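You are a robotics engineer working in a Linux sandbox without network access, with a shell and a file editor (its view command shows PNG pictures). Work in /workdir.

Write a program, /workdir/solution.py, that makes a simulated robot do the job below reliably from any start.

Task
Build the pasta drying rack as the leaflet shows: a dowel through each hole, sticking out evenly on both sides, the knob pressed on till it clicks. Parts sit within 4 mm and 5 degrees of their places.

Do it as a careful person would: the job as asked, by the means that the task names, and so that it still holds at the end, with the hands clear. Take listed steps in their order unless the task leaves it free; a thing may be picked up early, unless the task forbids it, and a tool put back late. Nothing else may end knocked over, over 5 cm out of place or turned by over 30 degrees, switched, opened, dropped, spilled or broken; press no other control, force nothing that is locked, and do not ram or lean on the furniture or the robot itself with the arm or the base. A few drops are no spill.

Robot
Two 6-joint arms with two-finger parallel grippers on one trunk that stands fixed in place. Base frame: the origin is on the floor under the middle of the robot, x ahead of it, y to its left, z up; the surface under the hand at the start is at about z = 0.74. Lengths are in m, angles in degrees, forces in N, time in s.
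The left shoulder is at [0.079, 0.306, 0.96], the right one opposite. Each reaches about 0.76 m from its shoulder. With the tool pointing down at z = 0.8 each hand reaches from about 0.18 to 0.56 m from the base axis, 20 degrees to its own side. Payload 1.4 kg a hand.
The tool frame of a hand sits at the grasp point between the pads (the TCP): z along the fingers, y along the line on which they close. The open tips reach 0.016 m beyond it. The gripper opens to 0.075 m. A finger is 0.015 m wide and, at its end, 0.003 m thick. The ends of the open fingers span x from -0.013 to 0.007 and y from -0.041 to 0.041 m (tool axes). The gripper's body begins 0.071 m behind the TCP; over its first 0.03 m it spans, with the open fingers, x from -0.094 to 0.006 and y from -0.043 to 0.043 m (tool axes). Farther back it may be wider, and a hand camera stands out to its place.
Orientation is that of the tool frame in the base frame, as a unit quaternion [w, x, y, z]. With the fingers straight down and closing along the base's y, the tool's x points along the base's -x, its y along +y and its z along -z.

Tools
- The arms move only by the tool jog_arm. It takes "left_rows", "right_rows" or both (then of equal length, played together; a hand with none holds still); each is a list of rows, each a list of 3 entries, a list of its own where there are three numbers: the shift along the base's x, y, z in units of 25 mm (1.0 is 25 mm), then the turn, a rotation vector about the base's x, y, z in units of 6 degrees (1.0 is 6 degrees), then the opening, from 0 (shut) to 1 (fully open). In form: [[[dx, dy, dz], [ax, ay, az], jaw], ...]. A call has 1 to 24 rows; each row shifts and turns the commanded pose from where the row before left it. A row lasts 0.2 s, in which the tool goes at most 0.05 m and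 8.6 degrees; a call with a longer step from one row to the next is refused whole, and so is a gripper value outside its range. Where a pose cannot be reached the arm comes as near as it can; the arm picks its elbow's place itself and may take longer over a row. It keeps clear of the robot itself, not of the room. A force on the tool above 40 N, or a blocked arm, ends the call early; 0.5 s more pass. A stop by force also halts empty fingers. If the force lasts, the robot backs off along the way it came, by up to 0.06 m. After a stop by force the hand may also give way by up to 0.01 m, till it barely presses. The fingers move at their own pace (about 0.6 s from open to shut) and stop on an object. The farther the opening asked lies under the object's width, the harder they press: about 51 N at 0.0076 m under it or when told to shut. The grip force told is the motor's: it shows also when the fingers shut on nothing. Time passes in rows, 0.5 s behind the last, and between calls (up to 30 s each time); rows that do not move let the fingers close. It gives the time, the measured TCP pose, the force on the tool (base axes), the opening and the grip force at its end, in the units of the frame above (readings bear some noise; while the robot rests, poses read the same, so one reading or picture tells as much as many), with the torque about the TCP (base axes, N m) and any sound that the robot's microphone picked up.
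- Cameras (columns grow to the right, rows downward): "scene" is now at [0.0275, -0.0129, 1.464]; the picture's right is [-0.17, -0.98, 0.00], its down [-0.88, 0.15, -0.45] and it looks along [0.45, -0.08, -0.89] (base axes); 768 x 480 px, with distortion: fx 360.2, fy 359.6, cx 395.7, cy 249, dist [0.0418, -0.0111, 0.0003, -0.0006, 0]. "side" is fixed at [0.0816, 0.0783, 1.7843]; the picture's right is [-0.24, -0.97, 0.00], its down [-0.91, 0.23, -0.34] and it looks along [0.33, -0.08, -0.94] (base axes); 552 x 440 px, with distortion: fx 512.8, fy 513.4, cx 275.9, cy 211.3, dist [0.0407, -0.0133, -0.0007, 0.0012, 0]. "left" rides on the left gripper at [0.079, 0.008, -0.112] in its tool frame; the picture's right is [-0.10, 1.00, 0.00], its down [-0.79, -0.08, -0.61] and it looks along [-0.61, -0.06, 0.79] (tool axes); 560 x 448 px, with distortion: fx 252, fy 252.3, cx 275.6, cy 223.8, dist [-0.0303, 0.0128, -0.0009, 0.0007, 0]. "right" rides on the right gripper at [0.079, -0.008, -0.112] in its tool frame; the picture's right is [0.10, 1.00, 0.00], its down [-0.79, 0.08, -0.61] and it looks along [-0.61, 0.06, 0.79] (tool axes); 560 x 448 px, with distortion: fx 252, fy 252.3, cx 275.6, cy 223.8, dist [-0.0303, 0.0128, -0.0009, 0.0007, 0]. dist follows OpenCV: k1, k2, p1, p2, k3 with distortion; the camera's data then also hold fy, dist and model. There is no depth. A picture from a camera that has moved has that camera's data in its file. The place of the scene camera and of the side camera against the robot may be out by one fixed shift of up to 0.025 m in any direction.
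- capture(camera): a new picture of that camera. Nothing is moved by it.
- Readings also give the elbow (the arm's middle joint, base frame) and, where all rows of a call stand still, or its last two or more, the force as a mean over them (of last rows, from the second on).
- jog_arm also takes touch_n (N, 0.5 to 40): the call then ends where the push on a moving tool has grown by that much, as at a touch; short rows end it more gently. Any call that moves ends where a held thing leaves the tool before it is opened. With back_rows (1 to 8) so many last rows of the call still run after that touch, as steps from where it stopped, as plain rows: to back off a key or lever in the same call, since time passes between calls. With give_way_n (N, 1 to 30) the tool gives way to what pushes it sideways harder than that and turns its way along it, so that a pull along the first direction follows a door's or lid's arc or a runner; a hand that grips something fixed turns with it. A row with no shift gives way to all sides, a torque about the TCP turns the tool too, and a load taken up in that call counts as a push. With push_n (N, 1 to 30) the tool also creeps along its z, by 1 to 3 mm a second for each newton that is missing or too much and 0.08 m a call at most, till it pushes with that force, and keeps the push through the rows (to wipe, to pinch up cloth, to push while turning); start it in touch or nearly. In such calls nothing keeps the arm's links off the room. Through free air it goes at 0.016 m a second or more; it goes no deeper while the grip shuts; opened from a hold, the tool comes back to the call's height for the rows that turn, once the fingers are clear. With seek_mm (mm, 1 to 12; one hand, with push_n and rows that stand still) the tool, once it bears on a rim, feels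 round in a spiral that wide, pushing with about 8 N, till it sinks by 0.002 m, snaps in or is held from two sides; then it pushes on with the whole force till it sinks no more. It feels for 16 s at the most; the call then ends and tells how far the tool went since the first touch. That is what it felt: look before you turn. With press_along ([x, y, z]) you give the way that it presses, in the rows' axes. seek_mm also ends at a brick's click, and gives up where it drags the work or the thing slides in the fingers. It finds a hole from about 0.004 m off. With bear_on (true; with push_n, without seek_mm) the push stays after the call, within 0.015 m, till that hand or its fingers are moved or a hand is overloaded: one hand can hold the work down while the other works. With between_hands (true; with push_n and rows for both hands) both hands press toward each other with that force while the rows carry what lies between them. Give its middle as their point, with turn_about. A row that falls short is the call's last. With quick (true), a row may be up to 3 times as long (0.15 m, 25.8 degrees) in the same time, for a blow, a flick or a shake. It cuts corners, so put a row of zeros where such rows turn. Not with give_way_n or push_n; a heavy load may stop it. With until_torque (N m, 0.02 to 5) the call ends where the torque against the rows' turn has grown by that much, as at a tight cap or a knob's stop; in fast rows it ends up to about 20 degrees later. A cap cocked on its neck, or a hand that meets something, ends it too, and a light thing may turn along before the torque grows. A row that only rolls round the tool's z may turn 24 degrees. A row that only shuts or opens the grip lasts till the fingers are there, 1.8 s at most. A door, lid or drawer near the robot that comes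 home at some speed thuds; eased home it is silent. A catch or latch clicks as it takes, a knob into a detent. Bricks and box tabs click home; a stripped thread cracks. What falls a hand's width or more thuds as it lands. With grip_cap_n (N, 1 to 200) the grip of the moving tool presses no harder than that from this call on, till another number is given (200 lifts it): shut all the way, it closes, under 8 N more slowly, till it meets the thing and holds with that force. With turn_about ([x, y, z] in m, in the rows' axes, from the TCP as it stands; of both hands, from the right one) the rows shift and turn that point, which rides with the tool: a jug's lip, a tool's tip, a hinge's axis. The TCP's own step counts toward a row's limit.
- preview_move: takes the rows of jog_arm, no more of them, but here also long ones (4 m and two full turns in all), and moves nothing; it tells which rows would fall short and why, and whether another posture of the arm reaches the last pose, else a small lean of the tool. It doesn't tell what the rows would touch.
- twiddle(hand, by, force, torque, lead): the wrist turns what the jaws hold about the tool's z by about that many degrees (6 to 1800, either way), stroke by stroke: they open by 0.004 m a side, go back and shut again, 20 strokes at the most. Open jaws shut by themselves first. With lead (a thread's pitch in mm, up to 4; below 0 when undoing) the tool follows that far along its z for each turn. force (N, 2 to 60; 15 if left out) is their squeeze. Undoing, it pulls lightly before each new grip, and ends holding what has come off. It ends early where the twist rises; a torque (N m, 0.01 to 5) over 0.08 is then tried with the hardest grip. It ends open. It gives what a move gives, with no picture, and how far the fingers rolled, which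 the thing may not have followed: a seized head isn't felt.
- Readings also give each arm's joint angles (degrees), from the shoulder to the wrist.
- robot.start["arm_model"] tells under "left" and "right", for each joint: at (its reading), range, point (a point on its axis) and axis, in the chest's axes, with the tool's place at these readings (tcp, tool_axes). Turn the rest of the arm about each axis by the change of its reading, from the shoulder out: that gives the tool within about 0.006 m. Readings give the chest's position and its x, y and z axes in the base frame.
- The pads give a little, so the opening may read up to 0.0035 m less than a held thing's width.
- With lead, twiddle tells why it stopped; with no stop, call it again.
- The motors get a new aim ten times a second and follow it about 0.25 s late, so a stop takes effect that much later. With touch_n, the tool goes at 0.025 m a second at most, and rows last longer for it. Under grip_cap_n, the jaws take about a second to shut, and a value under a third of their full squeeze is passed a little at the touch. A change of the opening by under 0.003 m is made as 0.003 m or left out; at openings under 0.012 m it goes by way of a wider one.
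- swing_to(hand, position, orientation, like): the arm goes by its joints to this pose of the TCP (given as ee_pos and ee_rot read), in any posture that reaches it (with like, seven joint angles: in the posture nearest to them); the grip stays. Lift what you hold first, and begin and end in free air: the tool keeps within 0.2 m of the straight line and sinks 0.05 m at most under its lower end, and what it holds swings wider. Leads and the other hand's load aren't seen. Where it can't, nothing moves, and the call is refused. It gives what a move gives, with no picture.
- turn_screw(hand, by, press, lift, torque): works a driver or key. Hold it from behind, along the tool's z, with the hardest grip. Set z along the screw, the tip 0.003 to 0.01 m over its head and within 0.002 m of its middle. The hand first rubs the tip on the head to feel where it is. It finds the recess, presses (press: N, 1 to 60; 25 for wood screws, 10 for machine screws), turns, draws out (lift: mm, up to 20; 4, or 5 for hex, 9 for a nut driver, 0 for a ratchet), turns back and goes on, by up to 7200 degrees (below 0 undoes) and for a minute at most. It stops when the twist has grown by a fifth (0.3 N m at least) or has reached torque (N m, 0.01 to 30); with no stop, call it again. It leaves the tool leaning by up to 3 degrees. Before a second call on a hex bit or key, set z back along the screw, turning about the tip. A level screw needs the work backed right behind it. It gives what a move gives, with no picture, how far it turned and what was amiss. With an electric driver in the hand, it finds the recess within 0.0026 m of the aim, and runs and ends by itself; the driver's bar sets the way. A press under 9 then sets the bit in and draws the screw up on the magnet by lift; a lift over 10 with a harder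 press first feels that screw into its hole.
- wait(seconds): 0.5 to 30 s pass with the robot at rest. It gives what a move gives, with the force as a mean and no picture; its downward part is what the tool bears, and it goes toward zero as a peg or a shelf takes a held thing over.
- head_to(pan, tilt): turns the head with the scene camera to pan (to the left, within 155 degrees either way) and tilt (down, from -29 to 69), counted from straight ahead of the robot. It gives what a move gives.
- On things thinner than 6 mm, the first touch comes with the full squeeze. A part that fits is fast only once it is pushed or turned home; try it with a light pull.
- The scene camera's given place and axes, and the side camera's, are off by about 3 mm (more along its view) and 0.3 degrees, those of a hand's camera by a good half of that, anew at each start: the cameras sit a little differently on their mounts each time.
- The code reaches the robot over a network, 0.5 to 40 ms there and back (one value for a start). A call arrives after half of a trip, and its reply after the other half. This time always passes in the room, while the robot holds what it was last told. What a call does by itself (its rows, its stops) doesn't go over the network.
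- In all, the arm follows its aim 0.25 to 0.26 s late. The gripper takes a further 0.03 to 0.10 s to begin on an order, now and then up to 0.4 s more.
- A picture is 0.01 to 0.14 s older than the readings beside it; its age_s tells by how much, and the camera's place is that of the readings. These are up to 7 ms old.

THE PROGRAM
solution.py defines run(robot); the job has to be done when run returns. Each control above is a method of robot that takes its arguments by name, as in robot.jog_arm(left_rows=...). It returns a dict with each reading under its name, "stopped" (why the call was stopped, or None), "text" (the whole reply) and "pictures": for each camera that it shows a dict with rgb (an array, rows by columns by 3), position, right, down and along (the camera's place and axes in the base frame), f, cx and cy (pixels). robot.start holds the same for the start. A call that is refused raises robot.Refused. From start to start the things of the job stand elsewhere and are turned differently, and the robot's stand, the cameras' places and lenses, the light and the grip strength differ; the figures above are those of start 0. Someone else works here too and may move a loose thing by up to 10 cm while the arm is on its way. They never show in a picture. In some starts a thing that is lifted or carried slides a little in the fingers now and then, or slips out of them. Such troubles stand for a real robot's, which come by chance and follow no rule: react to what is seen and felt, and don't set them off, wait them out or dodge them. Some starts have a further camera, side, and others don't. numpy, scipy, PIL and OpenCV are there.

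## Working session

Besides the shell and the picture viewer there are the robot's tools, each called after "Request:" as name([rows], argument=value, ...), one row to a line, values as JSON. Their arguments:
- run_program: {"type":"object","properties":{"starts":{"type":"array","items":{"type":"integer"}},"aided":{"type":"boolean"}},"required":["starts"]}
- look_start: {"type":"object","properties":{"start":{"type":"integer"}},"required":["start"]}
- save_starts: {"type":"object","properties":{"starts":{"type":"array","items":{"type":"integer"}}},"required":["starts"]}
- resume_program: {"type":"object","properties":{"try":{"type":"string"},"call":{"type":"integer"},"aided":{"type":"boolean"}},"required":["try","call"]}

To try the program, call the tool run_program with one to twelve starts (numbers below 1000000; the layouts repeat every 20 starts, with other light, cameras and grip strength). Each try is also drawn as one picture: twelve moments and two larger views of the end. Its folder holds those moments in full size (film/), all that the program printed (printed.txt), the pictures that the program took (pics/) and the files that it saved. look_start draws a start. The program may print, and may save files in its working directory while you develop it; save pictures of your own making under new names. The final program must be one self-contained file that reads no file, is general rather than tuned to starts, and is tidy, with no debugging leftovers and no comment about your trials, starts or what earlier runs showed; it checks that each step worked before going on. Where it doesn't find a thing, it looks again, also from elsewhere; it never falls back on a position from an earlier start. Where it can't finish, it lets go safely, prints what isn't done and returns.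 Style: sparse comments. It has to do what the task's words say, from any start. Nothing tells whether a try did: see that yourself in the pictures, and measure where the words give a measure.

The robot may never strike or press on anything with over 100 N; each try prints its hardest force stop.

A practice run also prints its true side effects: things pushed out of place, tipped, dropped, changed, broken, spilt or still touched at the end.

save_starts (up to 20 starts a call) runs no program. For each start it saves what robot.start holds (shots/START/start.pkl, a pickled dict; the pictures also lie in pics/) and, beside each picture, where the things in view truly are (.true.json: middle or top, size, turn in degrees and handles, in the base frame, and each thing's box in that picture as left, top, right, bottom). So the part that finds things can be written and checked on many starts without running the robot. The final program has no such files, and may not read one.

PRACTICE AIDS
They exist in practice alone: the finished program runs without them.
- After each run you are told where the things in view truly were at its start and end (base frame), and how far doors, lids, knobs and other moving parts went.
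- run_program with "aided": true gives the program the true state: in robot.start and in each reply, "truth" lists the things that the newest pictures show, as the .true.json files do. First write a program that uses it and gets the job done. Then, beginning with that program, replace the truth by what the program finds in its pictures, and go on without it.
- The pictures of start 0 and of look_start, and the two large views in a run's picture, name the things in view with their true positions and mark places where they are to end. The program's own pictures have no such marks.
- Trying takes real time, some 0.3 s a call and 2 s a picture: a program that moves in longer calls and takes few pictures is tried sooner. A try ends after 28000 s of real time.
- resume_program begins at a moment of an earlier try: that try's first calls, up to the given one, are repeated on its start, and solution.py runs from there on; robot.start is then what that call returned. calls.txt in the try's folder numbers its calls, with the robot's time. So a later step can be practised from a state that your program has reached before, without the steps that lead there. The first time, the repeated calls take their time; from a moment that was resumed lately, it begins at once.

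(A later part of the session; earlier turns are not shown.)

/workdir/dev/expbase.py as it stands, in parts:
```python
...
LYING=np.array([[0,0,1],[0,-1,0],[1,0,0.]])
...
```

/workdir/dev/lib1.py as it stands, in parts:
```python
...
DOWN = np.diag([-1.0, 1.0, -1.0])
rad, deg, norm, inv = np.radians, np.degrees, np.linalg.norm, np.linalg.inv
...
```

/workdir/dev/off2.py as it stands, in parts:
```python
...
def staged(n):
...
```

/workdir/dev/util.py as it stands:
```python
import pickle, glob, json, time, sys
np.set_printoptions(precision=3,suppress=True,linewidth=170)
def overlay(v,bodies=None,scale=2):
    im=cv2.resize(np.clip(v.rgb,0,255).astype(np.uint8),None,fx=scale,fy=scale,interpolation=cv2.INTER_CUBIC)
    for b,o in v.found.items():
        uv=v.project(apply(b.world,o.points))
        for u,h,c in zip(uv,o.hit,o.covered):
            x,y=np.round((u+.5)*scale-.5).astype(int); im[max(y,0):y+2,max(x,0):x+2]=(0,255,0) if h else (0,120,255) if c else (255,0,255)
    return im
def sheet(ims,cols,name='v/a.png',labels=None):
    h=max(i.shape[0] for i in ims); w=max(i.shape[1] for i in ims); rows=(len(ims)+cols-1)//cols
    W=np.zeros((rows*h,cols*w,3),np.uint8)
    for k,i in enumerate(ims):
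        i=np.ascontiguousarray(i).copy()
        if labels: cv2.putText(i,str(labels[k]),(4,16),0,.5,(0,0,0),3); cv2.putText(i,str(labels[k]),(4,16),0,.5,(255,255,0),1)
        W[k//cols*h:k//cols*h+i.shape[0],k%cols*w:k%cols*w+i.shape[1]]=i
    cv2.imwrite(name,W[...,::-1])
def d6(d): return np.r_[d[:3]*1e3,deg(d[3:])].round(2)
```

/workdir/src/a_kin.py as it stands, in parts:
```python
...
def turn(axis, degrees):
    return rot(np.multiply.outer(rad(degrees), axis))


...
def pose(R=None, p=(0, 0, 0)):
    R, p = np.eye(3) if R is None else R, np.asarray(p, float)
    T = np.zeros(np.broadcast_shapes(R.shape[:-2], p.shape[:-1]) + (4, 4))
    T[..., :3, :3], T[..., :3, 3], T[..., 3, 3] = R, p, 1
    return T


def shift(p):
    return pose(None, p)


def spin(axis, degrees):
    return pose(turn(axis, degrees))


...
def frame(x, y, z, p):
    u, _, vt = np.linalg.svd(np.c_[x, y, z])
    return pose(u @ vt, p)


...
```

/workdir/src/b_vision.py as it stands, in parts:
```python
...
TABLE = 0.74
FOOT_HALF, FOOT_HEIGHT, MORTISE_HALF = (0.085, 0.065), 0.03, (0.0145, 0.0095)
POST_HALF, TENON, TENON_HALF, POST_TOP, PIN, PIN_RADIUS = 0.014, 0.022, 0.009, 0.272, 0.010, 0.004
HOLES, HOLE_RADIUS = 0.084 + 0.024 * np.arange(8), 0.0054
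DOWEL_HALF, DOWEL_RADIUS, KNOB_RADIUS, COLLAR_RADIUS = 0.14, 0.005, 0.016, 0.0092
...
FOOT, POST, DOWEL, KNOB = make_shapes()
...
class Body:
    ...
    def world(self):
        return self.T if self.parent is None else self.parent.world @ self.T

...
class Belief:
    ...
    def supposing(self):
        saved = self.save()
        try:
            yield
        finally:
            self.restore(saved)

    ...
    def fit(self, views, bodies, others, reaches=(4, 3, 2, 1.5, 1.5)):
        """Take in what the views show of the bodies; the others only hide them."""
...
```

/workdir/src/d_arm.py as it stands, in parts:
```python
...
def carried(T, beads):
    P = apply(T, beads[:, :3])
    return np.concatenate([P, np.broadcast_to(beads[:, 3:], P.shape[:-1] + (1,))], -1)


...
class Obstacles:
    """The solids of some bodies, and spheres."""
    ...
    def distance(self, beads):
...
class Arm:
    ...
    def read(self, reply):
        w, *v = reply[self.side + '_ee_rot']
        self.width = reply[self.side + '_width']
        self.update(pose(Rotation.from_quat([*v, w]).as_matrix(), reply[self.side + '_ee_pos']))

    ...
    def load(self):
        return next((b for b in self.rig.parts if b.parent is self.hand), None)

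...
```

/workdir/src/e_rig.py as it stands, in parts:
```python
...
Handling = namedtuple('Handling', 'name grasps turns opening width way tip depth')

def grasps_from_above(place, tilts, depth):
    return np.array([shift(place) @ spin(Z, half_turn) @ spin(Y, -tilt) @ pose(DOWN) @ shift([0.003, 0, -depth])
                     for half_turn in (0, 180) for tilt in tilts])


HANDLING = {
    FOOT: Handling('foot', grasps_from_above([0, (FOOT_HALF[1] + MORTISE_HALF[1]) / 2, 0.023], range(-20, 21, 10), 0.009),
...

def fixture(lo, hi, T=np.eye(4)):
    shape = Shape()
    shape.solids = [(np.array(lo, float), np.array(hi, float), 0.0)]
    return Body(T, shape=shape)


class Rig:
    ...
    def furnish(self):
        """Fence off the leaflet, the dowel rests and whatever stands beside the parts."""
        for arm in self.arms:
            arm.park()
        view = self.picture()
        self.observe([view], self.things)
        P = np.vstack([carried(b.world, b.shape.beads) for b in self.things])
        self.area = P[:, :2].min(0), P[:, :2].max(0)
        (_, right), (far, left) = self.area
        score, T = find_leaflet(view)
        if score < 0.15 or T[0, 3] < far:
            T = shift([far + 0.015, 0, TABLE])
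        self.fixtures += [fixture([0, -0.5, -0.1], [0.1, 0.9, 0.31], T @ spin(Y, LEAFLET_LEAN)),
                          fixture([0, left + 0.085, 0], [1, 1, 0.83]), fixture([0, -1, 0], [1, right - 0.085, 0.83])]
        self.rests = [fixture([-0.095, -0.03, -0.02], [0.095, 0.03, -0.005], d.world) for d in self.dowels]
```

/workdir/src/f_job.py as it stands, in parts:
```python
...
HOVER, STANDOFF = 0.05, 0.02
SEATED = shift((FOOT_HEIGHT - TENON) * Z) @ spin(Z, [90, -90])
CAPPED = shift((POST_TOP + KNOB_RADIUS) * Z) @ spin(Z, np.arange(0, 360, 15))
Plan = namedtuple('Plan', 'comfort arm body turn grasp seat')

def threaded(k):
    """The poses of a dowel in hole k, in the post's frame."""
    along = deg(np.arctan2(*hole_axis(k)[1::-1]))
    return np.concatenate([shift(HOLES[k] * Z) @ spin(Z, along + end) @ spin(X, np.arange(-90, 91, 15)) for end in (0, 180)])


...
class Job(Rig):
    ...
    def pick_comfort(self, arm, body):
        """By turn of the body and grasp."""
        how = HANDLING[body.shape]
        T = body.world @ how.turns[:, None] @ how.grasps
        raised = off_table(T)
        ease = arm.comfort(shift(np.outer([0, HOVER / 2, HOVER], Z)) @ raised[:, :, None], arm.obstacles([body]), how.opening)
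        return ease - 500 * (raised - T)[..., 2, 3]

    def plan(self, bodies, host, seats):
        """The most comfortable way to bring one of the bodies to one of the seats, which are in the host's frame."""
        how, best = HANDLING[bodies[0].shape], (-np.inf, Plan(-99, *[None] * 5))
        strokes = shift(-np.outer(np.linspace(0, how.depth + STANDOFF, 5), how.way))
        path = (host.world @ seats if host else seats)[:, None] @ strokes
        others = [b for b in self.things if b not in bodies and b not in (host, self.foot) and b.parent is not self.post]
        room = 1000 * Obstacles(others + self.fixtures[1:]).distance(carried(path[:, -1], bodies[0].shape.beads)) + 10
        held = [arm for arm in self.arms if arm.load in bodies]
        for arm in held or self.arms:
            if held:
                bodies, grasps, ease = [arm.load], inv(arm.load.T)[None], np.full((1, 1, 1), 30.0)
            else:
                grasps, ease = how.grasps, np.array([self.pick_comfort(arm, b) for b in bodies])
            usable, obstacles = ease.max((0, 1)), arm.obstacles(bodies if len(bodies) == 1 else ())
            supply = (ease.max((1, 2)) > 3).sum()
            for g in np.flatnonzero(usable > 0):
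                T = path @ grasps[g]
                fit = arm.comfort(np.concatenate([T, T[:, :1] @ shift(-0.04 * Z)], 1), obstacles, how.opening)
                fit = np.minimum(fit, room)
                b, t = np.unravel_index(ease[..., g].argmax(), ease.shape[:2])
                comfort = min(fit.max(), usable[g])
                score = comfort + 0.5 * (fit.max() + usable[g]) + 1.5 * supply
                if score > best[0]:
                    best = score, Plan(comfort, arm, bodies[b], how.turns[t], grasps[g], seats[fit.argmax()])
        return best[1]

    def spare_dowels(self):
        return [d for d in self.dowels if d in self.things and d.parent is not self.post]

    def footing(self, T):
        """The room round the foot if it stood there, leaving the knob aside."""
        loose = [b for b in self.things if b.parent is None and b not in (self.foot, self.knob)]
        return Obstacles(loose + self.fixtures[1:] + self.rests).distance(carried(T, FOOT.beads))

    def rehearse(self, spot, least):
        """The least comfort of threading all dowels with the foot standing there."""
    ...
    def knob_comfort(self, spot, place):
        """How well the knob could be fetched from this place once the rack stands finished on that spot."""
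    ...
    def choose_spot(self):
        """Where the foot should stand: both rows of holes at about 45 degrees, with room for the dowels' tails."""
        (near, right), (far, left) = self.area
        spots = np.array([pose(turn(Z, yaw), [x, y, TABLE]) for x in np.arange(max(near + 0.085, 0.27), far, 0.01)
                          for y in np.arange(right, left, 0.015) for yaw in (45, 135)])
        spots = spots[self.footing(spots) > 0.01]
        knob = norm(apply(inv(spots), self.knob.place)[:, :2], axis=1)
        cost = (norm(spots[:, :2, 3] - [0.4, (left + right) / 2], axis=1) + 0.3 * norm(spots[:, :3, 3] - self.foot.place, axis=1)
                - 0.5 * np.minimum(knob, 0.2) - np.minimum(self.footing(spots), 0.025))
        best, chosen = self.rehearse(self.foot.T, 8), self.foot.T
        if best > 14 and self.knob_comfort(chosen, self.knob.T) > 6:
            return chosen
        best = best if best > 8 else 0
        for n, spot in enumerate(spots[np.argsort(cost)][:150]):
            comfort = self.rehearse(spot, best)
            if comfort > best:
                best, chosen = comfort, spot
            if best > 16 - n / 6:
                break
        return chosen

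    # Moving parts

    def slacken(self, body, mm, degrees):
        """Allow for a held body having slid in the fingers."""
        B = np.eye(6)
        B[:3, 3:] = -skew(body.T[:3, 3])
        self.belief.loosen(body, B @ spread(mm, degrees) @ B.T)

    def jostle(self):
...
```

View /workdir/v/a.png

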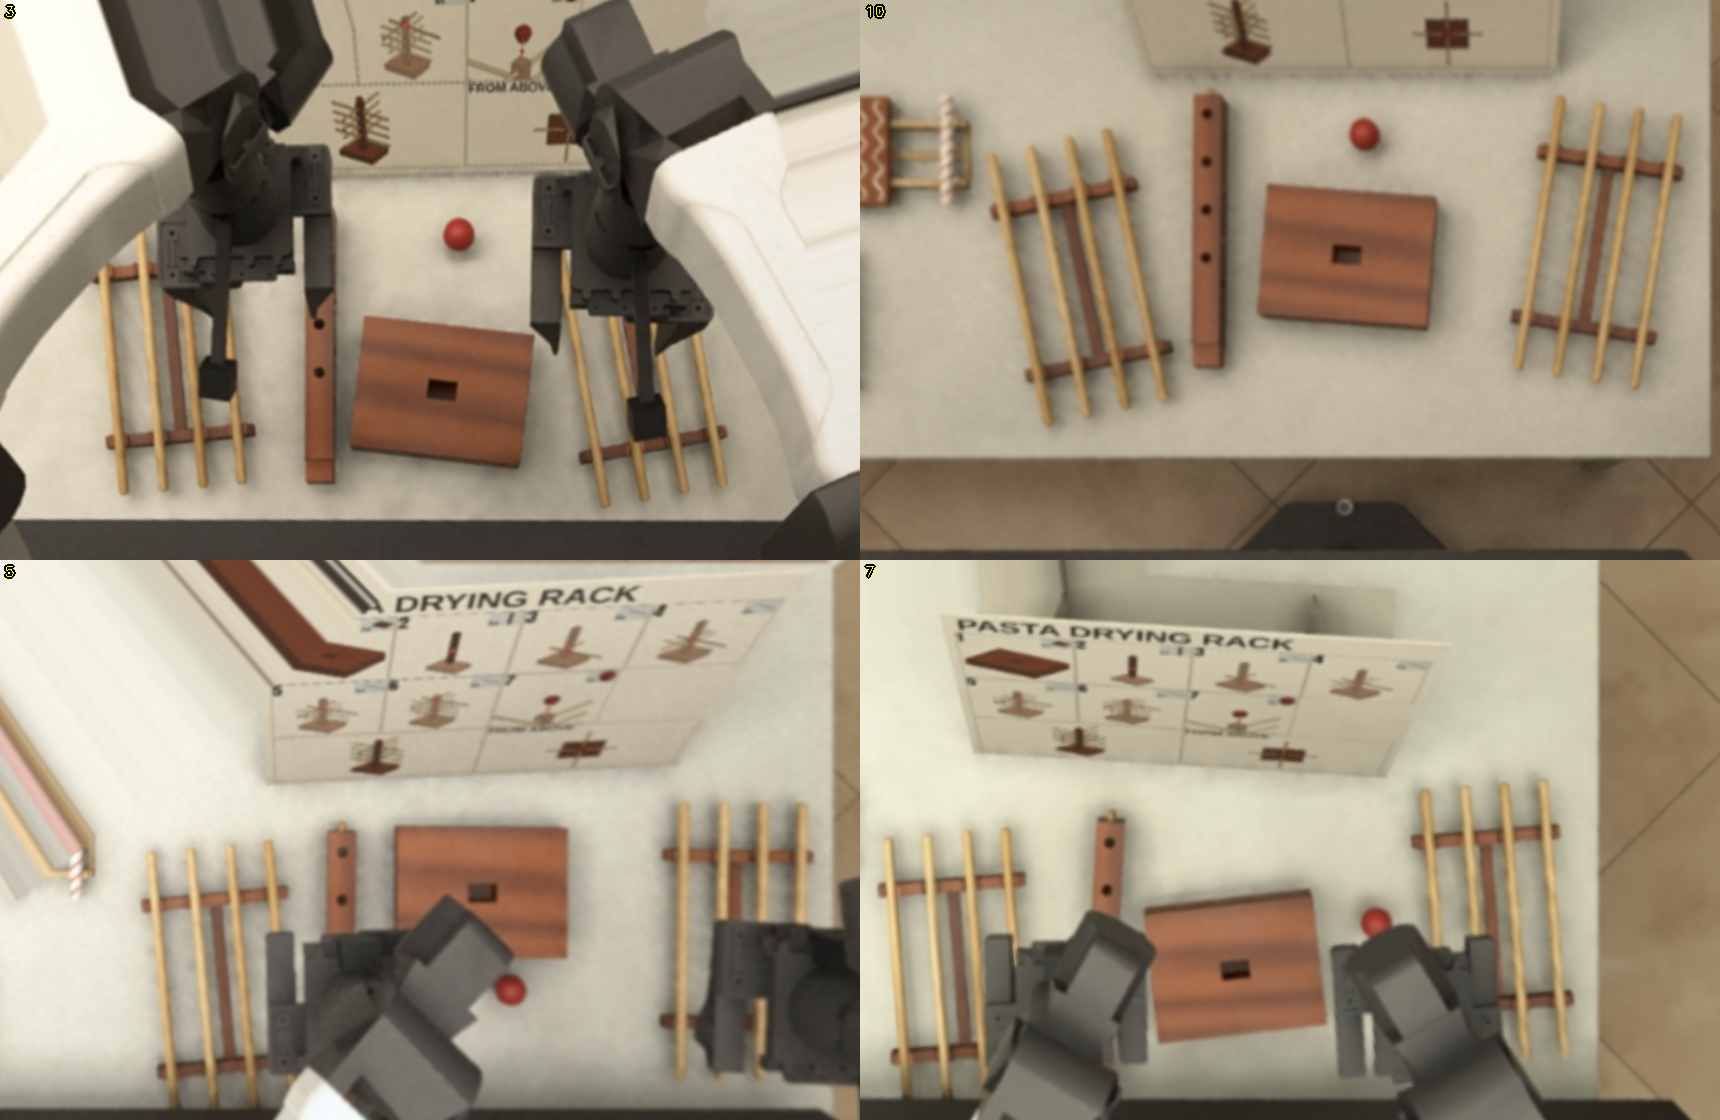

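```bash
cd /workdir; python - <<'E'
import re
p='src/e_rig.py'; s=open(p).read()
s=s.replace('''def grasps_from_above(place, tilts, depth):
    return np.array([shift(place) @ spin(Z, half_turn) @ spin(Y, -tilt) @ pose(DOWN) @ shift([0.003, 0, -depth])
                     for half_turn in (0, 180) for tilt in tilts])
''','''def grasps_from_above(places, tilts, depth, yaws=(0,)):
    return np.array([shift(place) @ spin(Z, yaw) @ spin(Y, -tilt) @ pose(DOWN) @ shift([0.003, 0, -depth])
                     for place in places for yaw in yaws for tilt in tilts])
''')
a=s.index('HANDLING = {'); b=s.index('def fixture')
s=s[:a]+'''POST_GRASPS = grasps_from_above(np.outer([0.098, 0.118, 0.146, 0.166], X), range(-25, 6, 5), 0.002)
HANDLING = {
    FOOT: Handling('foot', grasps_from_above([[0, (FOOT_HALF[1] + MORTISE_HALF[1]) / 2, 0.023]], range(-20, 21, 10), 0.009, (0, 180)),
                   spin(Z, [0, 180]), 0.067, FOOT_HALF[1] - MORTISE_HALF[1], -Z, np.zeros(3), 0.0),
    POST: Handling('post', np.concatenate([spin(Z, roll) @ pose(LYING.T) @ POST_GRASPS for roll in (0, 90, 180, 270)]),
                   spin(Z, [0]), 0.055, 2 * POST_HALF, -Z, np.zeros(3), TENON),
    DOWEL: Handling('dowel', grasps_from_above([-0.112 * X], range(-40, 41, 10), 0.004, (0, 180)),
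                    spin(Z, [0, 180]), 0.03, 2 * DOWEL_RADIUS, X, DOWEL_HALF * X, DOWEL_HALF + POST_HALF),
    KNOB: Handling('knob', grasps_from_above([0 * X], range(20, 46, 5), 0.005),
                   spin(Z, np.arange(0, 360, 15)), 0.055, 2 * KNOB_RADIUS, -Z, -KNOB_RADIUS * Z, PIN)}


'''+s[b:]
s=s.replace('''        self.rests = [fixture([-0.095, -0.03, -0.02], [0.095, 0.03, -0.005], d.world) for d in self.dowels]''',
'''        self.rests = [fixture([-0.017, -0.02, -0.02], [0.017, 0.02, -0.003], d.world @ shift(end * X))
                      for d in self.dowels for end in (-0.083, 0.083)]''')
open(p,'w').write(s)
p='src/f_job.py'; s=open(p).read()
s=s.replace("comfort = min(fit.max(), usable[g])","comfort = min(fit.max(), 2 * usable[g])")
s=s.replace("score = comfort + 0.5 * (fit.max() + usable[g]) + 1.5 * supply","score = comfort + 0.5 * fit.max() + usable[g] + 1.5 * supply")
s=s.replace("distance(carried(T, FOOT.beads))","distance(carried(T, FOOT_RIM))")
s=s.replace("Plan = namedtuple(","FOOT_RIM = np.array([[*p[:2], 0.016, 0] for p in FOOT.rims[0] if p[2] < 0.001])\nPlan = namedtuple(")
s=s.replace("spots[self.footing(spots) > 0.01]","spots[self.footing(spots) > 0.009]")
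s=s.replace("for y in np.arange(right, left, 0.015)","for y in np.arange(right, left, 0.006)")
open(p,'w').write(s)
E
cat > /tmp/p.py <<'E'
exec(open('/workdir/dev/off2.py').read())
for n in map(int,sys.argv[1:]):
    j=staged(n); (near, right), (far, left) = j.area
    spots = np.array([pose(turn(Z, yaw), [x, y, TABLE]) for x in np.arange(max(near + 0.085, 0.27), far, 0.015) for y in np.arange(right, left, 0.006) for yaw in (45, 135)])
    f=j.footing(spots); print(n,'front',j.front,'near %.3f'%near,'foot',j.foot.place[:2],'knob',j.knob.place[:2])
    for x in np.unique(spots[:,0,3]):
        s=''
        for yaw in (0,1):
            k=np.flatnonzero((spots[:,0,3]==x)&(np.arange(len(spots))%2==yaw)); k=k[f[k].argmax()]
            if f[k]>.006: s+='   y %.3f room %2.0f c %3.0f knob %3.0f'%(spots[k,1,3],1e3*f[k],j.rehearse(spots[k],0),j.knob_comfort(spots[k],j.knob.T))
        if s: print('  x %.3f'%x,s,flush=True)
E
(timeout 550 python /tmp/p.py 3 5 9 > /tmp/a.txt 2>&1 &  timeout 550 python /tmp/p.py 10 7 18 > /tmp/b.txt 2>&1; wait); cat /tmp/a.txt /tmp/b.txt
```

```text
3 front 0.53 near 0.185 foot [ 0.301 -0.052] knob [ 0.459 -0.069]
  x 0.270    y -0.063 room 15 c   0 knob  16   y -0.069 room 19 c   9 knob  18
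  x 0.285    y -0.069 room 18 c   7 knob   9   y -0.069 room 17 c   7 knob  16
  x 0.300    y -0.069 room 19 c  10 knob   7   y -0.063 room 15 c   3 knob  17
  x 0.315    y -0.069 room 16 c -95 knob   2   y -0.063 room 15 c   1 knob  16
  x 0.330    y -0.063 room 15 c -95 knob -99   y -0.063 room 15 c  -5 knob -99
  x 0.345    y -0.063 room 15 c -95 knob -99   y -0.063 room 12 c -10 knob -99
  x 0.360    y -0.063 room 14 c -95 knob -99
  x 0.375    y -0.063 room 12 c -95 knob -99
5 front 0.488 near 0.130 foot [ 0.368 -0.112] knob [ 0.269 -0.143]
  x 0.270    y -0.149 room 40 c   7 knob -99   y -0.161 room 40 c  10 knob -99
  x 0.285    y -0.143 room 45 c  12 knob -99   y -0.155 room 45 c  10 knob -99
  x 0.300    y -0.143 room 54 c  12 knob -99   y -0.149 room 54 c  10 knob -99
  x 0.315    y -0.149 room 57 c  11 knob -99   y -0.149 room 57 c  10 knob -99
  x 0.330    y -0.149 room 54 c  -2 knob -99   y -0.149 room 54 c  -2 knob -99
  x 0.345    y -0.161 room 41 c -16 knob -99   y -0.155 room 41 c -16 knob -99
  x 0.360    y -0.173 room 28 c -11 knob -99   y -0.161 room 28 c -11 knob -99
  x 0.375    y -0.191 room 15 c -95 knob   3   y -0.173 room 15 c   1 knob -99
9 front 0.68 near 0.333 foot [ 0.558 -0.061] knob [ 0.361 -0.004]
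  x 0.418    y -0.044 room 38 c   8 knob -99   y -0.044 room 40 c -25 knob -99
  x 0.433    y -0.044 room 36 c  10 knob -99   y -0.050 room 43 c -25 knob -99
  x 0.448    y -0.050 room 36 c  12 knob -99   y -0.056 room 46 c -25 knob -99
  x 0.463    y -0.050 room 40 c  12 knob   6   y -0.056 room 47 c -25 knob -99
  x 0.478    y -0.056 room 44 c  12 knob  18   y -0.056 room 47 c -25 knob   6
  x 0.493    y -0.056 room 43 c  12 knob  18   y -0.056 room 45 c -25 knob  18
  x 0.508    y -0.062 room 43 c  14 knob  18   y -0.056 room 44 c -25 knob  18
  x 0.523    y -0.062 room 44 c  15 knob  18   y -0.056 room 41 c -25 knob  17
  x 0.538    y -0.062 room 41 c  15 knob  16   y -0.056 room 39 c  -3 knob  16
  x 0.553    y -0.068 room 28 c  15 knob  12   y -0.068 room 28 c -14 knob  12
  x 0.568    y -0.080 room 15 c  15 knob   7   y -0.080 room 15 c -14 knob   7
10 front 0.66 near 0.287 foot [ 0.456 -0.109] knob [ 0.581 -0.126]
  x 0.372    y -0.130 room 41 c  -7 knob -99   y -0.124 room 38 c -26 knob   8
  x 0.387    y -0.124 room 38 c  -6 knob -99   y -0.124 room 38 c -26 knob -99
  x 0.402    y -0.124 room 37 c  -5 knob -99   y -0.124 room 38 c -26 knob -99
  x 0.417    y -0.124 room 37 c  -3 knob -99   y -0.130 room 39 c -26 knob -99
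  x 0.432    y -0.124 room 37 c  -2 knob -99   y -0.130 room 43 c -26 knob -99
  x 0.447    y -0.130 room 39 c   1 knob -99   y -0.136 room 49 c -26 knob -99
  x 0.462    y -0.130 room 42 c   3 knob -99   y -0.136 room 49 c -26 knob -99
  x 0.477    y -0.136 room 48 c  -5 knob -99   y -0.142 room 51 c -26 knob -99
  x 0.492    y -0.142 room 49 c -16 knob -99   y -0.142 room 53 c -26 knob -99
  x 0.507    y -0.142 room 50 c -16 knob -99   y -0.142 room 50 c -26 knob -99
  x 0.522    y -0.154 room 37 c -16 knob -99   y -0.148 room 37 c -26 knob -99
  x 0.537    y -0.172 room 24 c -16 knob -99   y -0.160 room 24 c -26 knob -99
  x 0.552    y -0.184 room 11 c -16 knob -99   y -0.178 room 11 c -26 knob -99
7 front 0.486 near 0.133 foot [ 0.282 -0.006] knob [ 0.326 -0.149]
  x 0.270    y -0.046 room 40 c   7 knob  10   y -0.058 room 40 c   7 knob -99
  x 0.285    y -0.046 room 45 c  14 knob   3   y -0.052 room 45 c   3 knob -99
  x 0.300    y -0.046 room 53 c  20 knob   2   y -0.046 room 53 c  -1 knob -99
  x 0.315    y -0.046 room 53 c   6 knob -99   y -0.046 room 52 c  -3 knob -99
  x 0.330    y -0.046 room 52 c  -4 knob -99   y -0.046 room 51 c  -4 knob -99
  x 0.345    y -0.058 room 40 c -17 knob -99   y -0.046 room 40 c -17 knob -99
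  x 0.360    y -0.070 room 26 c -11 knob -99   y -0.052 room 26 c -11 knob -99
  x 0.375    y -0.082 room 13 c -95 knob -99   y -0.064 room 13 c   2 knob -99
18 front 0.632 near 0.311 foot [ 0.486 -0.009] knob [ 0.311 -0.118]
  x 0.396    y -0.045 room 48 c  17 knob -99   y -0.045 room 48 c -24 knob -99
  x 0.411    y -0.045 room 49 c  19 knob -99   y -0.051 room 48 c -24 knob -99
  x 0.426    y -0.045 room 49 c  20 knob   8   y -0.051 room 55 c -23 knob  15
  x 0.441    y -0.045 room 49 c  21 knob  18   y -0.051 room 55 c -23 knob  18
  x 0.456    y -0.051 room 56 c  22 knob  18   y -0.051 room 55 c -23 knob  18
  x 0.471    y -0.051 room 56 c  23 knob  18   y -0.051 room 55 c -22 knob  18
  x 0.486    y -0.063 room 44 c  24 knob  18   y -0.063 room 44 c -22 knob  18
  x 0.501    y -0.081 room 31 c  24 knob  18   y -0.069 room 31 c -21 knob  18
  x 0.516    y -0.093 room 18 c  24 knob  18   y -0.081 room 18 c -21 knob  18
```

```bash
cd /workdir; cat >> dev/off2.py <<'E'
def steps(j,spot):
    with j.belief.supposing():
        j.knob.T=shift(-Z)
        p=j.plan([j.foot],None,spot@spin(Z,[0,180])); s=' F%s%.0f'%(p.arm.side[0] if p.arm else '-',p.comfort)
        j.foot.T=spot
        for k in range(-1,8):
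            host,bodies,seats=(j.foot,[j.post],SEATED) if k<0 else (j.post,j.spare_dowels(),threaded(k))
            p=j.plan(bodies,host,seats)
            if not p.body: s+=' FAIL'; break
            e=j.pick_comfort(p.arm,p.body); g=np.argmin(abs(HANDLING[p.body.shape].grasps-p.grasp).sum((1,2)))
            p.body.parent,p.body.T=host,p.seat; c=p.arm.side[0]
            s+=' %s%.0f(%.0f g%d)'%(c.upper() if k>=0 and p.body.world[0,0]<0 else c,p.comfort,e[:,g].max(),g)
    return s
E
cat > /tmp/p.py <<'E'
exec(open('/workdir/dev/off2.py').read())
for n,x,y,yaw in ((10,.417,-.124,45),(10,.462,-.13,45),(10,.492,-.142,45),(10,.492,-.12,45),(3,.3,-.069,45),(3,.315,-.069,45),(3,.33,-.063,45),(3,.33,-.063,135),(5,.3,-.143,45),(9,.49,-.056,45),(7,.315,-.046,45)):
    j=staged(n); print(n,x,y,yaw,steps(j,pose(turn(Z,yaw),[x,y,TABLE])))
E
python /tmp/p.py
```

```text
10 0.417 -0.124 45  Fr20 l-7(9 g5) r21(13 g6) l24(13 g6) L23(13 g14) l25(13 g7) L23(13 g14) R21(13 g15) r19(13 g6) R23(13 g15)
10 0.462 -0.13 45  Fr20 l-1(9 g5) r24(13 g6) R25(13 g15) r23(13 g6) l26(13 g7) r23(13 g6) R21(13 g15) r24(13 g6) l3(11 g6)
10 0.492 -0.142 45  Fr20 l-2(9 g13) r25(13 g7) l26(13 g7) r24(13 g6) l26(13 g7) r24(13 g6) R21(13 g15) r24(13 g6) L-20(13 g17)
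10 0.492 -0.12 45  Fr20 l-4(9 g5) r24(13 g7) l25(13 g7) r24(13 g6) l26(13 g7) r24(13 g7) R21(13 g15) r24(13 g6) l-13(11 g6)
3 0.3 -0.069 45  Fr20 l6(4 g22) L23(13 g13) R24(12 g12) L23(13 g13) R23(13 g13) L23(13 g13) R24(13 g13) L24(13 g13) R24(13 g15)
3 0.315 -0.069 45  Fl20 l11(10 g24) L24(13 g13) R22(13 g13) L23(13 g13) R23(13 g13) L23(13 g13) R22(12 g12) L24(13 g13) FAIL
3 0.33 -0.063 45  Fl20 l17(10 g23) L23(13 g14) R23(13 g13) L23(13 g14) R23(13 g14) L23(13 g14) R17(8 g12) L23(13 g14) FAIL
3 0.33 -0.063 135  Fr20 l-9(3 g7) R22(13 g13) L25(13 g13) R23(13 g13) L23(13 g14) R16(8 g12) L24(13 g13) L-4(4 g0) FAIL
5 0.3 -0.143 45  Fr20 l8(4 g21) L18(13 g14) R17(13 g14) L21(13 g13) R21(13 g14) L22(12 g12) R23(13 g14) L22(13 g12) R24(13 g15)
9 0.49 -0.056 45  Fr20 l8(4 g3) r24(13 g6) R26(13 g15) r25(13 g7) l25(13 g7) L19(10 g15) l26(13 g7) l17(13 g16) R20(10 g15)
7 0.315 -0.046 45  Fr20 l20(10 g21) L5(13 g16) R17(13 g14) L23(13 g14) R22(13 g14) L23(13 g14) R22(11 g14) L24(13 g13) R2(13 g2)
```

```bash
cd /workdir; python - <<'E'
p='src/f_job.py'; s=open(p).read()
a=s.index('    def plan(self'); b=s.index('    # Moving parts')
s=s[:a]+'''    def plan(self, bodies, host, seats, arms=None):
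        """The most comfortable way to bring one of the bodies to one of the seats, which are in the host's frame."""
        how, best = HANDLING[bodies[0].shape], (-np.inf, Plan(-99, *[None] * 5))
        strokes = shift(-np.outer(np.linspace(0, how.depth + STANDOFF, 5), how.way))
        path = (host.world @ seats if host else seats)[:, None] @ strokes
        others = [b for b in self.things if b not in bodies and b not in (host, self.foot) and b.parent is not self.post]
        room = 1000 * Obstacles(others + self.fixtures[1:]).distance(carried(path[:, -1], bodies[0].shape.beads)) + 10
        held = [arm for arm in self.arms if arm.load in bodies]
        for arm in held or arms or self.arms:
            if held:
                bodies, grasps, ease = [arm.load], inv(arm.load.T)[None], np.full((1, 1, 1), 30.0)
            else:
                grasps, ease = how.grasps, np.array([self.pick_comfort(arm, b) for b in bodies])
            obstacles = arm.obstacles(bodies if len(bodies) == 1 else ())
            remote = np.array([[norm(b.place - self.foot.place)] for b in bodies])
            for g in np.flatnonzero(ease.max((0, 1)) > 0):
                T = path @ grasps[g]
                fit = np.minimum(room, arm.comfort(np.concatenate([T, T[:, :1] @ shift(-0.04 * Z)], 1), obstacles, how.opening))
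                comfort = np.minimum(fit.max(), 2 * ease[..., g])
                score = 2 * np.minimum(comfort, 15) + 0.4 * (fit.max() + ease[..., g]) - 150 * remote - 99 * (comfort < 0)
                b, t = np.unravel_index(score.argmax(), score.shape)
                if score.max() > best[0]:
                    best = score.max(), Plan(comfort[b, t], arm, bodies[b], how.turns[t], grasps[g], seats[fit.argmax()])
        return best[1]

    def spare_dowels(self):
        return [d for d in self.dowels if d in self.things and d.parent is not self.post]

    def footing(self, body, T):
        """The room round a body if it lay there; the knob can be moved aside."""
        loose = [b for b in self.things if b.parent is None and b not in (body, self.knob)]
        beads = FOOT_RIM if body is self.foot else body.shape.beads
        return Obstacles(loose + self.fixtures[1:] + self.rests).distance(carried(T, beads))

    def rehearse(self, spot, first, least):
        """The least comfort of building with the foot on that spot and the hands taking turns, this one first."""
        with self.belief.supposing():
            self.knob.T = shift(-Z)
            worst = 30 if spot is self.foot.T else self.plan([self.foot], None, spot @ spin(Z, [0, 180])).comfort
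            self.foot.T = spot
            for k in range(-1, len(HOLES)):
                if worst > least:
                    plan = (self.plan([self.post], self.foot, SEATED) if k < 0 else
                            self.plan(self.spare_dowels(), self.post, threaded(k), [first.other if k % 2 else first]))
                    worst = min(worst, plan.comfort)
                    if plan.body:
                        plan.body.parent, plan.body.T = self.post if k >= 0 else self.foot, plan.seat
        return worst

    def knob_comfort(self, spot, place):
        """How well the knob could be fetched from this place once the rack stands finished on that spot."""
        with self.belief.supposing():
            self.foot.T, self.knob.T = spot, place
            self.post.parent, self.post.T = self.foot, SEATED[0]
            for k, dowel in enumerate(self.dowels):
                dowel.parent, dowel.T = self.post, threaded(k)[0]
            room = 1000 * Obstacles([self.foot]).distance(carried(place, KNOB.beads))
            return min(room, self.plan([self.knob], self.post, CAPPED).comfort) if room > 6 else -99

    def choose_spot(self):
        """Where the foot should stand, with room for the dowels' tails, and the hand for the first dowel."""
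        (near, right), (far, left) = self.area
        spots = [self.foot.T]
        for yaw in (45, 135):
            for x in np.arange(max(near + 0.085, 0.27), far, 0.01):
                row = pose(turn(Z, yaw), [[x, y, TABLE] for y in np.arange(right, left, 0.004)])
                room = self.footing(self.foot, row)
                if room.max() > 0.009:
                    spots.append(row[np.argmax(np.minimum(room, 0.03) - 0.1 * abs(row[:, 1, 3] - (left + right) / 2))])
        best = -np.inf, self.foot.T, self.arms[0]
        for spot in spots:
            bonus = 4 * (spot is self.foot.T) + 4 * (self.knob_comfort(spot, self.knob.T) > 8) - 20 * abs(spot[0, 3] - 0.4)
            for first in self.arms:
                least = best[0] - bonus
                comfort = min(self.rehearse(spot, first, least), 18) if least < 18 else least
                if comfort > least:
                    best = comfort + bonus, spot, first
        return best[1:]

'''+s[b:]
open(p,'w').write(s)
E
cat > dev/an18.py <<'E'
exec(open('/workdir/dev/off2.py').read())
for n in map(int,sys.argv[1:]):
    j=staged(n); t=time.time()
    e=max(j.pick_comfort(a,j.post)[0].reshape(4,4,7)[...,:4].max() for a in j.arms)
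    if e<7: j.post.T=j.post.T@shift(-.06*Z)
    spot,first=j.choose_spot(); t=time.time()-t
    print('%2d front %.3f post %.0f spot %s %4.0f move %3.0f c%.0f knob %.0f %.0fs |'%(n,j.front,e,spot[:2,3],deg(np.arctan2(spot[1,0],spot[0,0])),1e3*norm(spot[:3,3]-j.foot.place),j.rehearse(spot,first,-99),j.knob_comfort(spot,j.knob.T),t),steps(j,spot,first),flush=True)
E
sed -i 's/def steps(j,spot):/def steps(j,spot,first):/; s/p=j.plan(bodies,host,seats)$/p=j.plan(bodies,host,seats,None if k<0 else [first.other if k%2 else first])/' dev/off2.py
(timeout 550 python dev/an18.py 0 1 2 3 4 5 6 7 8 9 > /tmp/a.txt 2>&1 &  timeout 550 python dev/an18.py 10 11 12 13 14 15 16 17 18 19 > /tmp/b.txt 2>&1; wait); cat /tmp/a.txt /tmp/b.txt
```

```text
 0 front 0.585 post 10 spot [ 0.398 -0.153]   45 move  35 c18 knob -99 5s |  Fr20 l18(9 g2) L19(13 g15) R26(13 g14) L20(13 g15) R23(13 g14) L22(12 g14) R23(13 g14) L20(13 g15) R23(13 g15)
 1 front 0.541 post 10 spot [ 0.347 -0.09 ]   45 move  58 c20 knob -99 5s |  Fr20 l20(10 g23) L23(13 g14) R24(13 g13) L23(13 g13) R23(13 g14) L23(13 g13) R23(13 g14) L23(13 g12) R24(13 g15)
 2 front 0.492 post 10 spot [ 0.31  -0.181]   45 move  59 c10 knob -99 4s |  Fr20 l10(9 g25) L15(13 g14) R21(13 g13) L19(13 g13) R23(13 g14) L21(12 g12) R23(13 g14) L21(12 g12) R24(13 g15)
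 3 front 0.530 post 7 spot [ 0.33  -0.065]   45 move  32 c14 knob -99 4s |  Fl20 l17(10 g23) L23(13 g14) R23(13 g13) L23(13 g14) R14(7 g12) L23(13 g14) R23(13 g14) L23(13 g14) R24(13 g15)
 4 front 0.490 post 5 spot [ 0.31  -0.032]   45 move  50 c11 knob -99 4s |  Fr20 l11(7 g22) L13(13 g15) R20(13 g13) L23(13 g13) R23(13 g13) L23(13 g14) R24(13 g13) L24(13 g14) R24(13 g15)
 5 front 0.488 post 10 spot [ 0.31  -0.121]   45 move  59 c11 knob -99 4s |  Fr20 l11(5 g22) L11(13 g16) R17(13 g14) L22(13 g13) R22(13 g14) L23(12 g12) R23(13 g14) L23(13 g12) R24(13 g15)
 6 front 0.531 post 7 spot [ 0.33  -0.126]   45 move  55 c19 knob -99 4s |  Fr20 l19(10 g24) L20(13 g14) R23(13 g13) L20(13 g14) R23(13 g14) L20(13 g14) R23(13 g14) L20(13 g14) R24(13 g15)
 7 front 0.486 post 4 spot [ 0.31  -0.024]   45 move  33 c9 knob 18 4s |  Fl20 l11(7 g22) L9(13 g16) R19(13 g14) L23(13 g13) R22(13 g14) L23(13 g14) R23(13 g14) L24(13 g14) R24(13 g15)
 8 front 0.586 post 10 spot [ 0.48  -0.013]   45 move  46 c16 knob 18 4s |  Fr20 l20(10 g1) l16(13 g14) r19(13 g15) l22(13 g14) r21(13 g14) l22(13 g14) r21(13 g14) l22(13 g14) R21(13 g15)
 9 front 0.680 post 4 spot [ 0.558 -0.061] -127 move   0 c20 knob 8 2s |  Fr17 l20(10 g2) r27(13 g7) l26(13 g7) r27(13 g7) l26(13 g7) r26(13 g7) l26(13 g8) r25(13 g7) l26(13 g8)
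10 front 0.660 post -7 spot [ 0.472 -0.118]   45 move  18 c16 knob -99 4s |  Fr20 l16(10 g3) L20(13 g15) R25(13 g15) L22(13 g15) R21(13 g15) L22(13 g15) R21(13 g15) L22(13 g15) R21(13 g15)
11 front 0.530 post 10 spot [ 0.344 -0.169]   45 move  42 c17 knob -99 5s |  Fr20 l17(9 g24) L17(13 g15) R23(13 g14) L18(13 g15) R23(13 g14) L18(13 g15) R23(13 g14) L18(13 g15) R24(13 g15)
12 front 0.601 post 10 spot [0.476 0.029]   45 move  21 c16 knob 18 5s |  Fl20 l21(10 g7) l16(13 g14) r21(13 g15) l21(13 g14) r22(13 g14) l21(13 g14) r23(13 g14) L22(13 g15) r23(13 g14)
13 front 0.588 post 10 spot [ 0.503 -0.022]   45 move  48 c18 knob 18 4s |  Fr20 l20(10 g8) l19(13 g15) r18(13 g15) l22(13 g14) r18(13 g15) l23(13 g13) r18(13 g15) l23(13 g13) R20(13 g15)
14 front 0.501 post 10 spot [ 0.3   -0.082]   45 move  78 c16 knob -99 5s |  Fr20 l18(9 g21) L21(13 g14) R16(13 g14) L21(13 g14) R20(13 g14) L21(13 g14) R23(13 g13) L21(13 g14) R24(13 g15)
15 front 0.591 post 1 spot [ 0.397 -0.035]   45 move  18 c18 knob -99 4s |  Fr20 l18(9 g15) L24(13 g14) R26(13 g14) L23(13 g14) R23(13 g14) L23(13 g14) R23(13 g14) L23(13 g14) R23(13 g15)
16 front 0.524 post 10 spot [ 0.331 -0.13 ]   45 move  15 c19 knob -99 4s |  Fr20 l19(10 g24) L20(13 g14) R23(13 g13) L22(13 g13) R23(13 g14) L22(13 g13) R23(13 g14) L23(13 g12) R24(13 g15)
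17 front 0.630 post 10 spot [ 0.521 -0.037]   45 move  23 c15 knob 17 4s |  Fr16 l15(10 g3) l20(13 g15) r16(13 g15) l20(13 g15) r18(13 g15) l20(13 g15) r18(13 g15) l20(13 g15) R18(13 g15)
18 front 0.632 post 10 spot [ 0.476 -0.025]   45 move  19 c19 knob 18 4s |  Fr20 l19(10 g2) r24(13 g6) l24(13 g6) r24(13 g6) l24(13 g7) r24(13 g7) l26(13 g7) r25(13 g7) l25(13 g7)
19 front 0.490 post 9 spot [ 0.31  -0.082]   45 move  36 c11 knob -99 4s |  Fr20 l11(6 g21) L13(13 g16) R20(12 g13) L22(13 g14) R21(13 g14) L22(13 g14) R23(13 g14) L23(12 g13) R24(13 g15)
```

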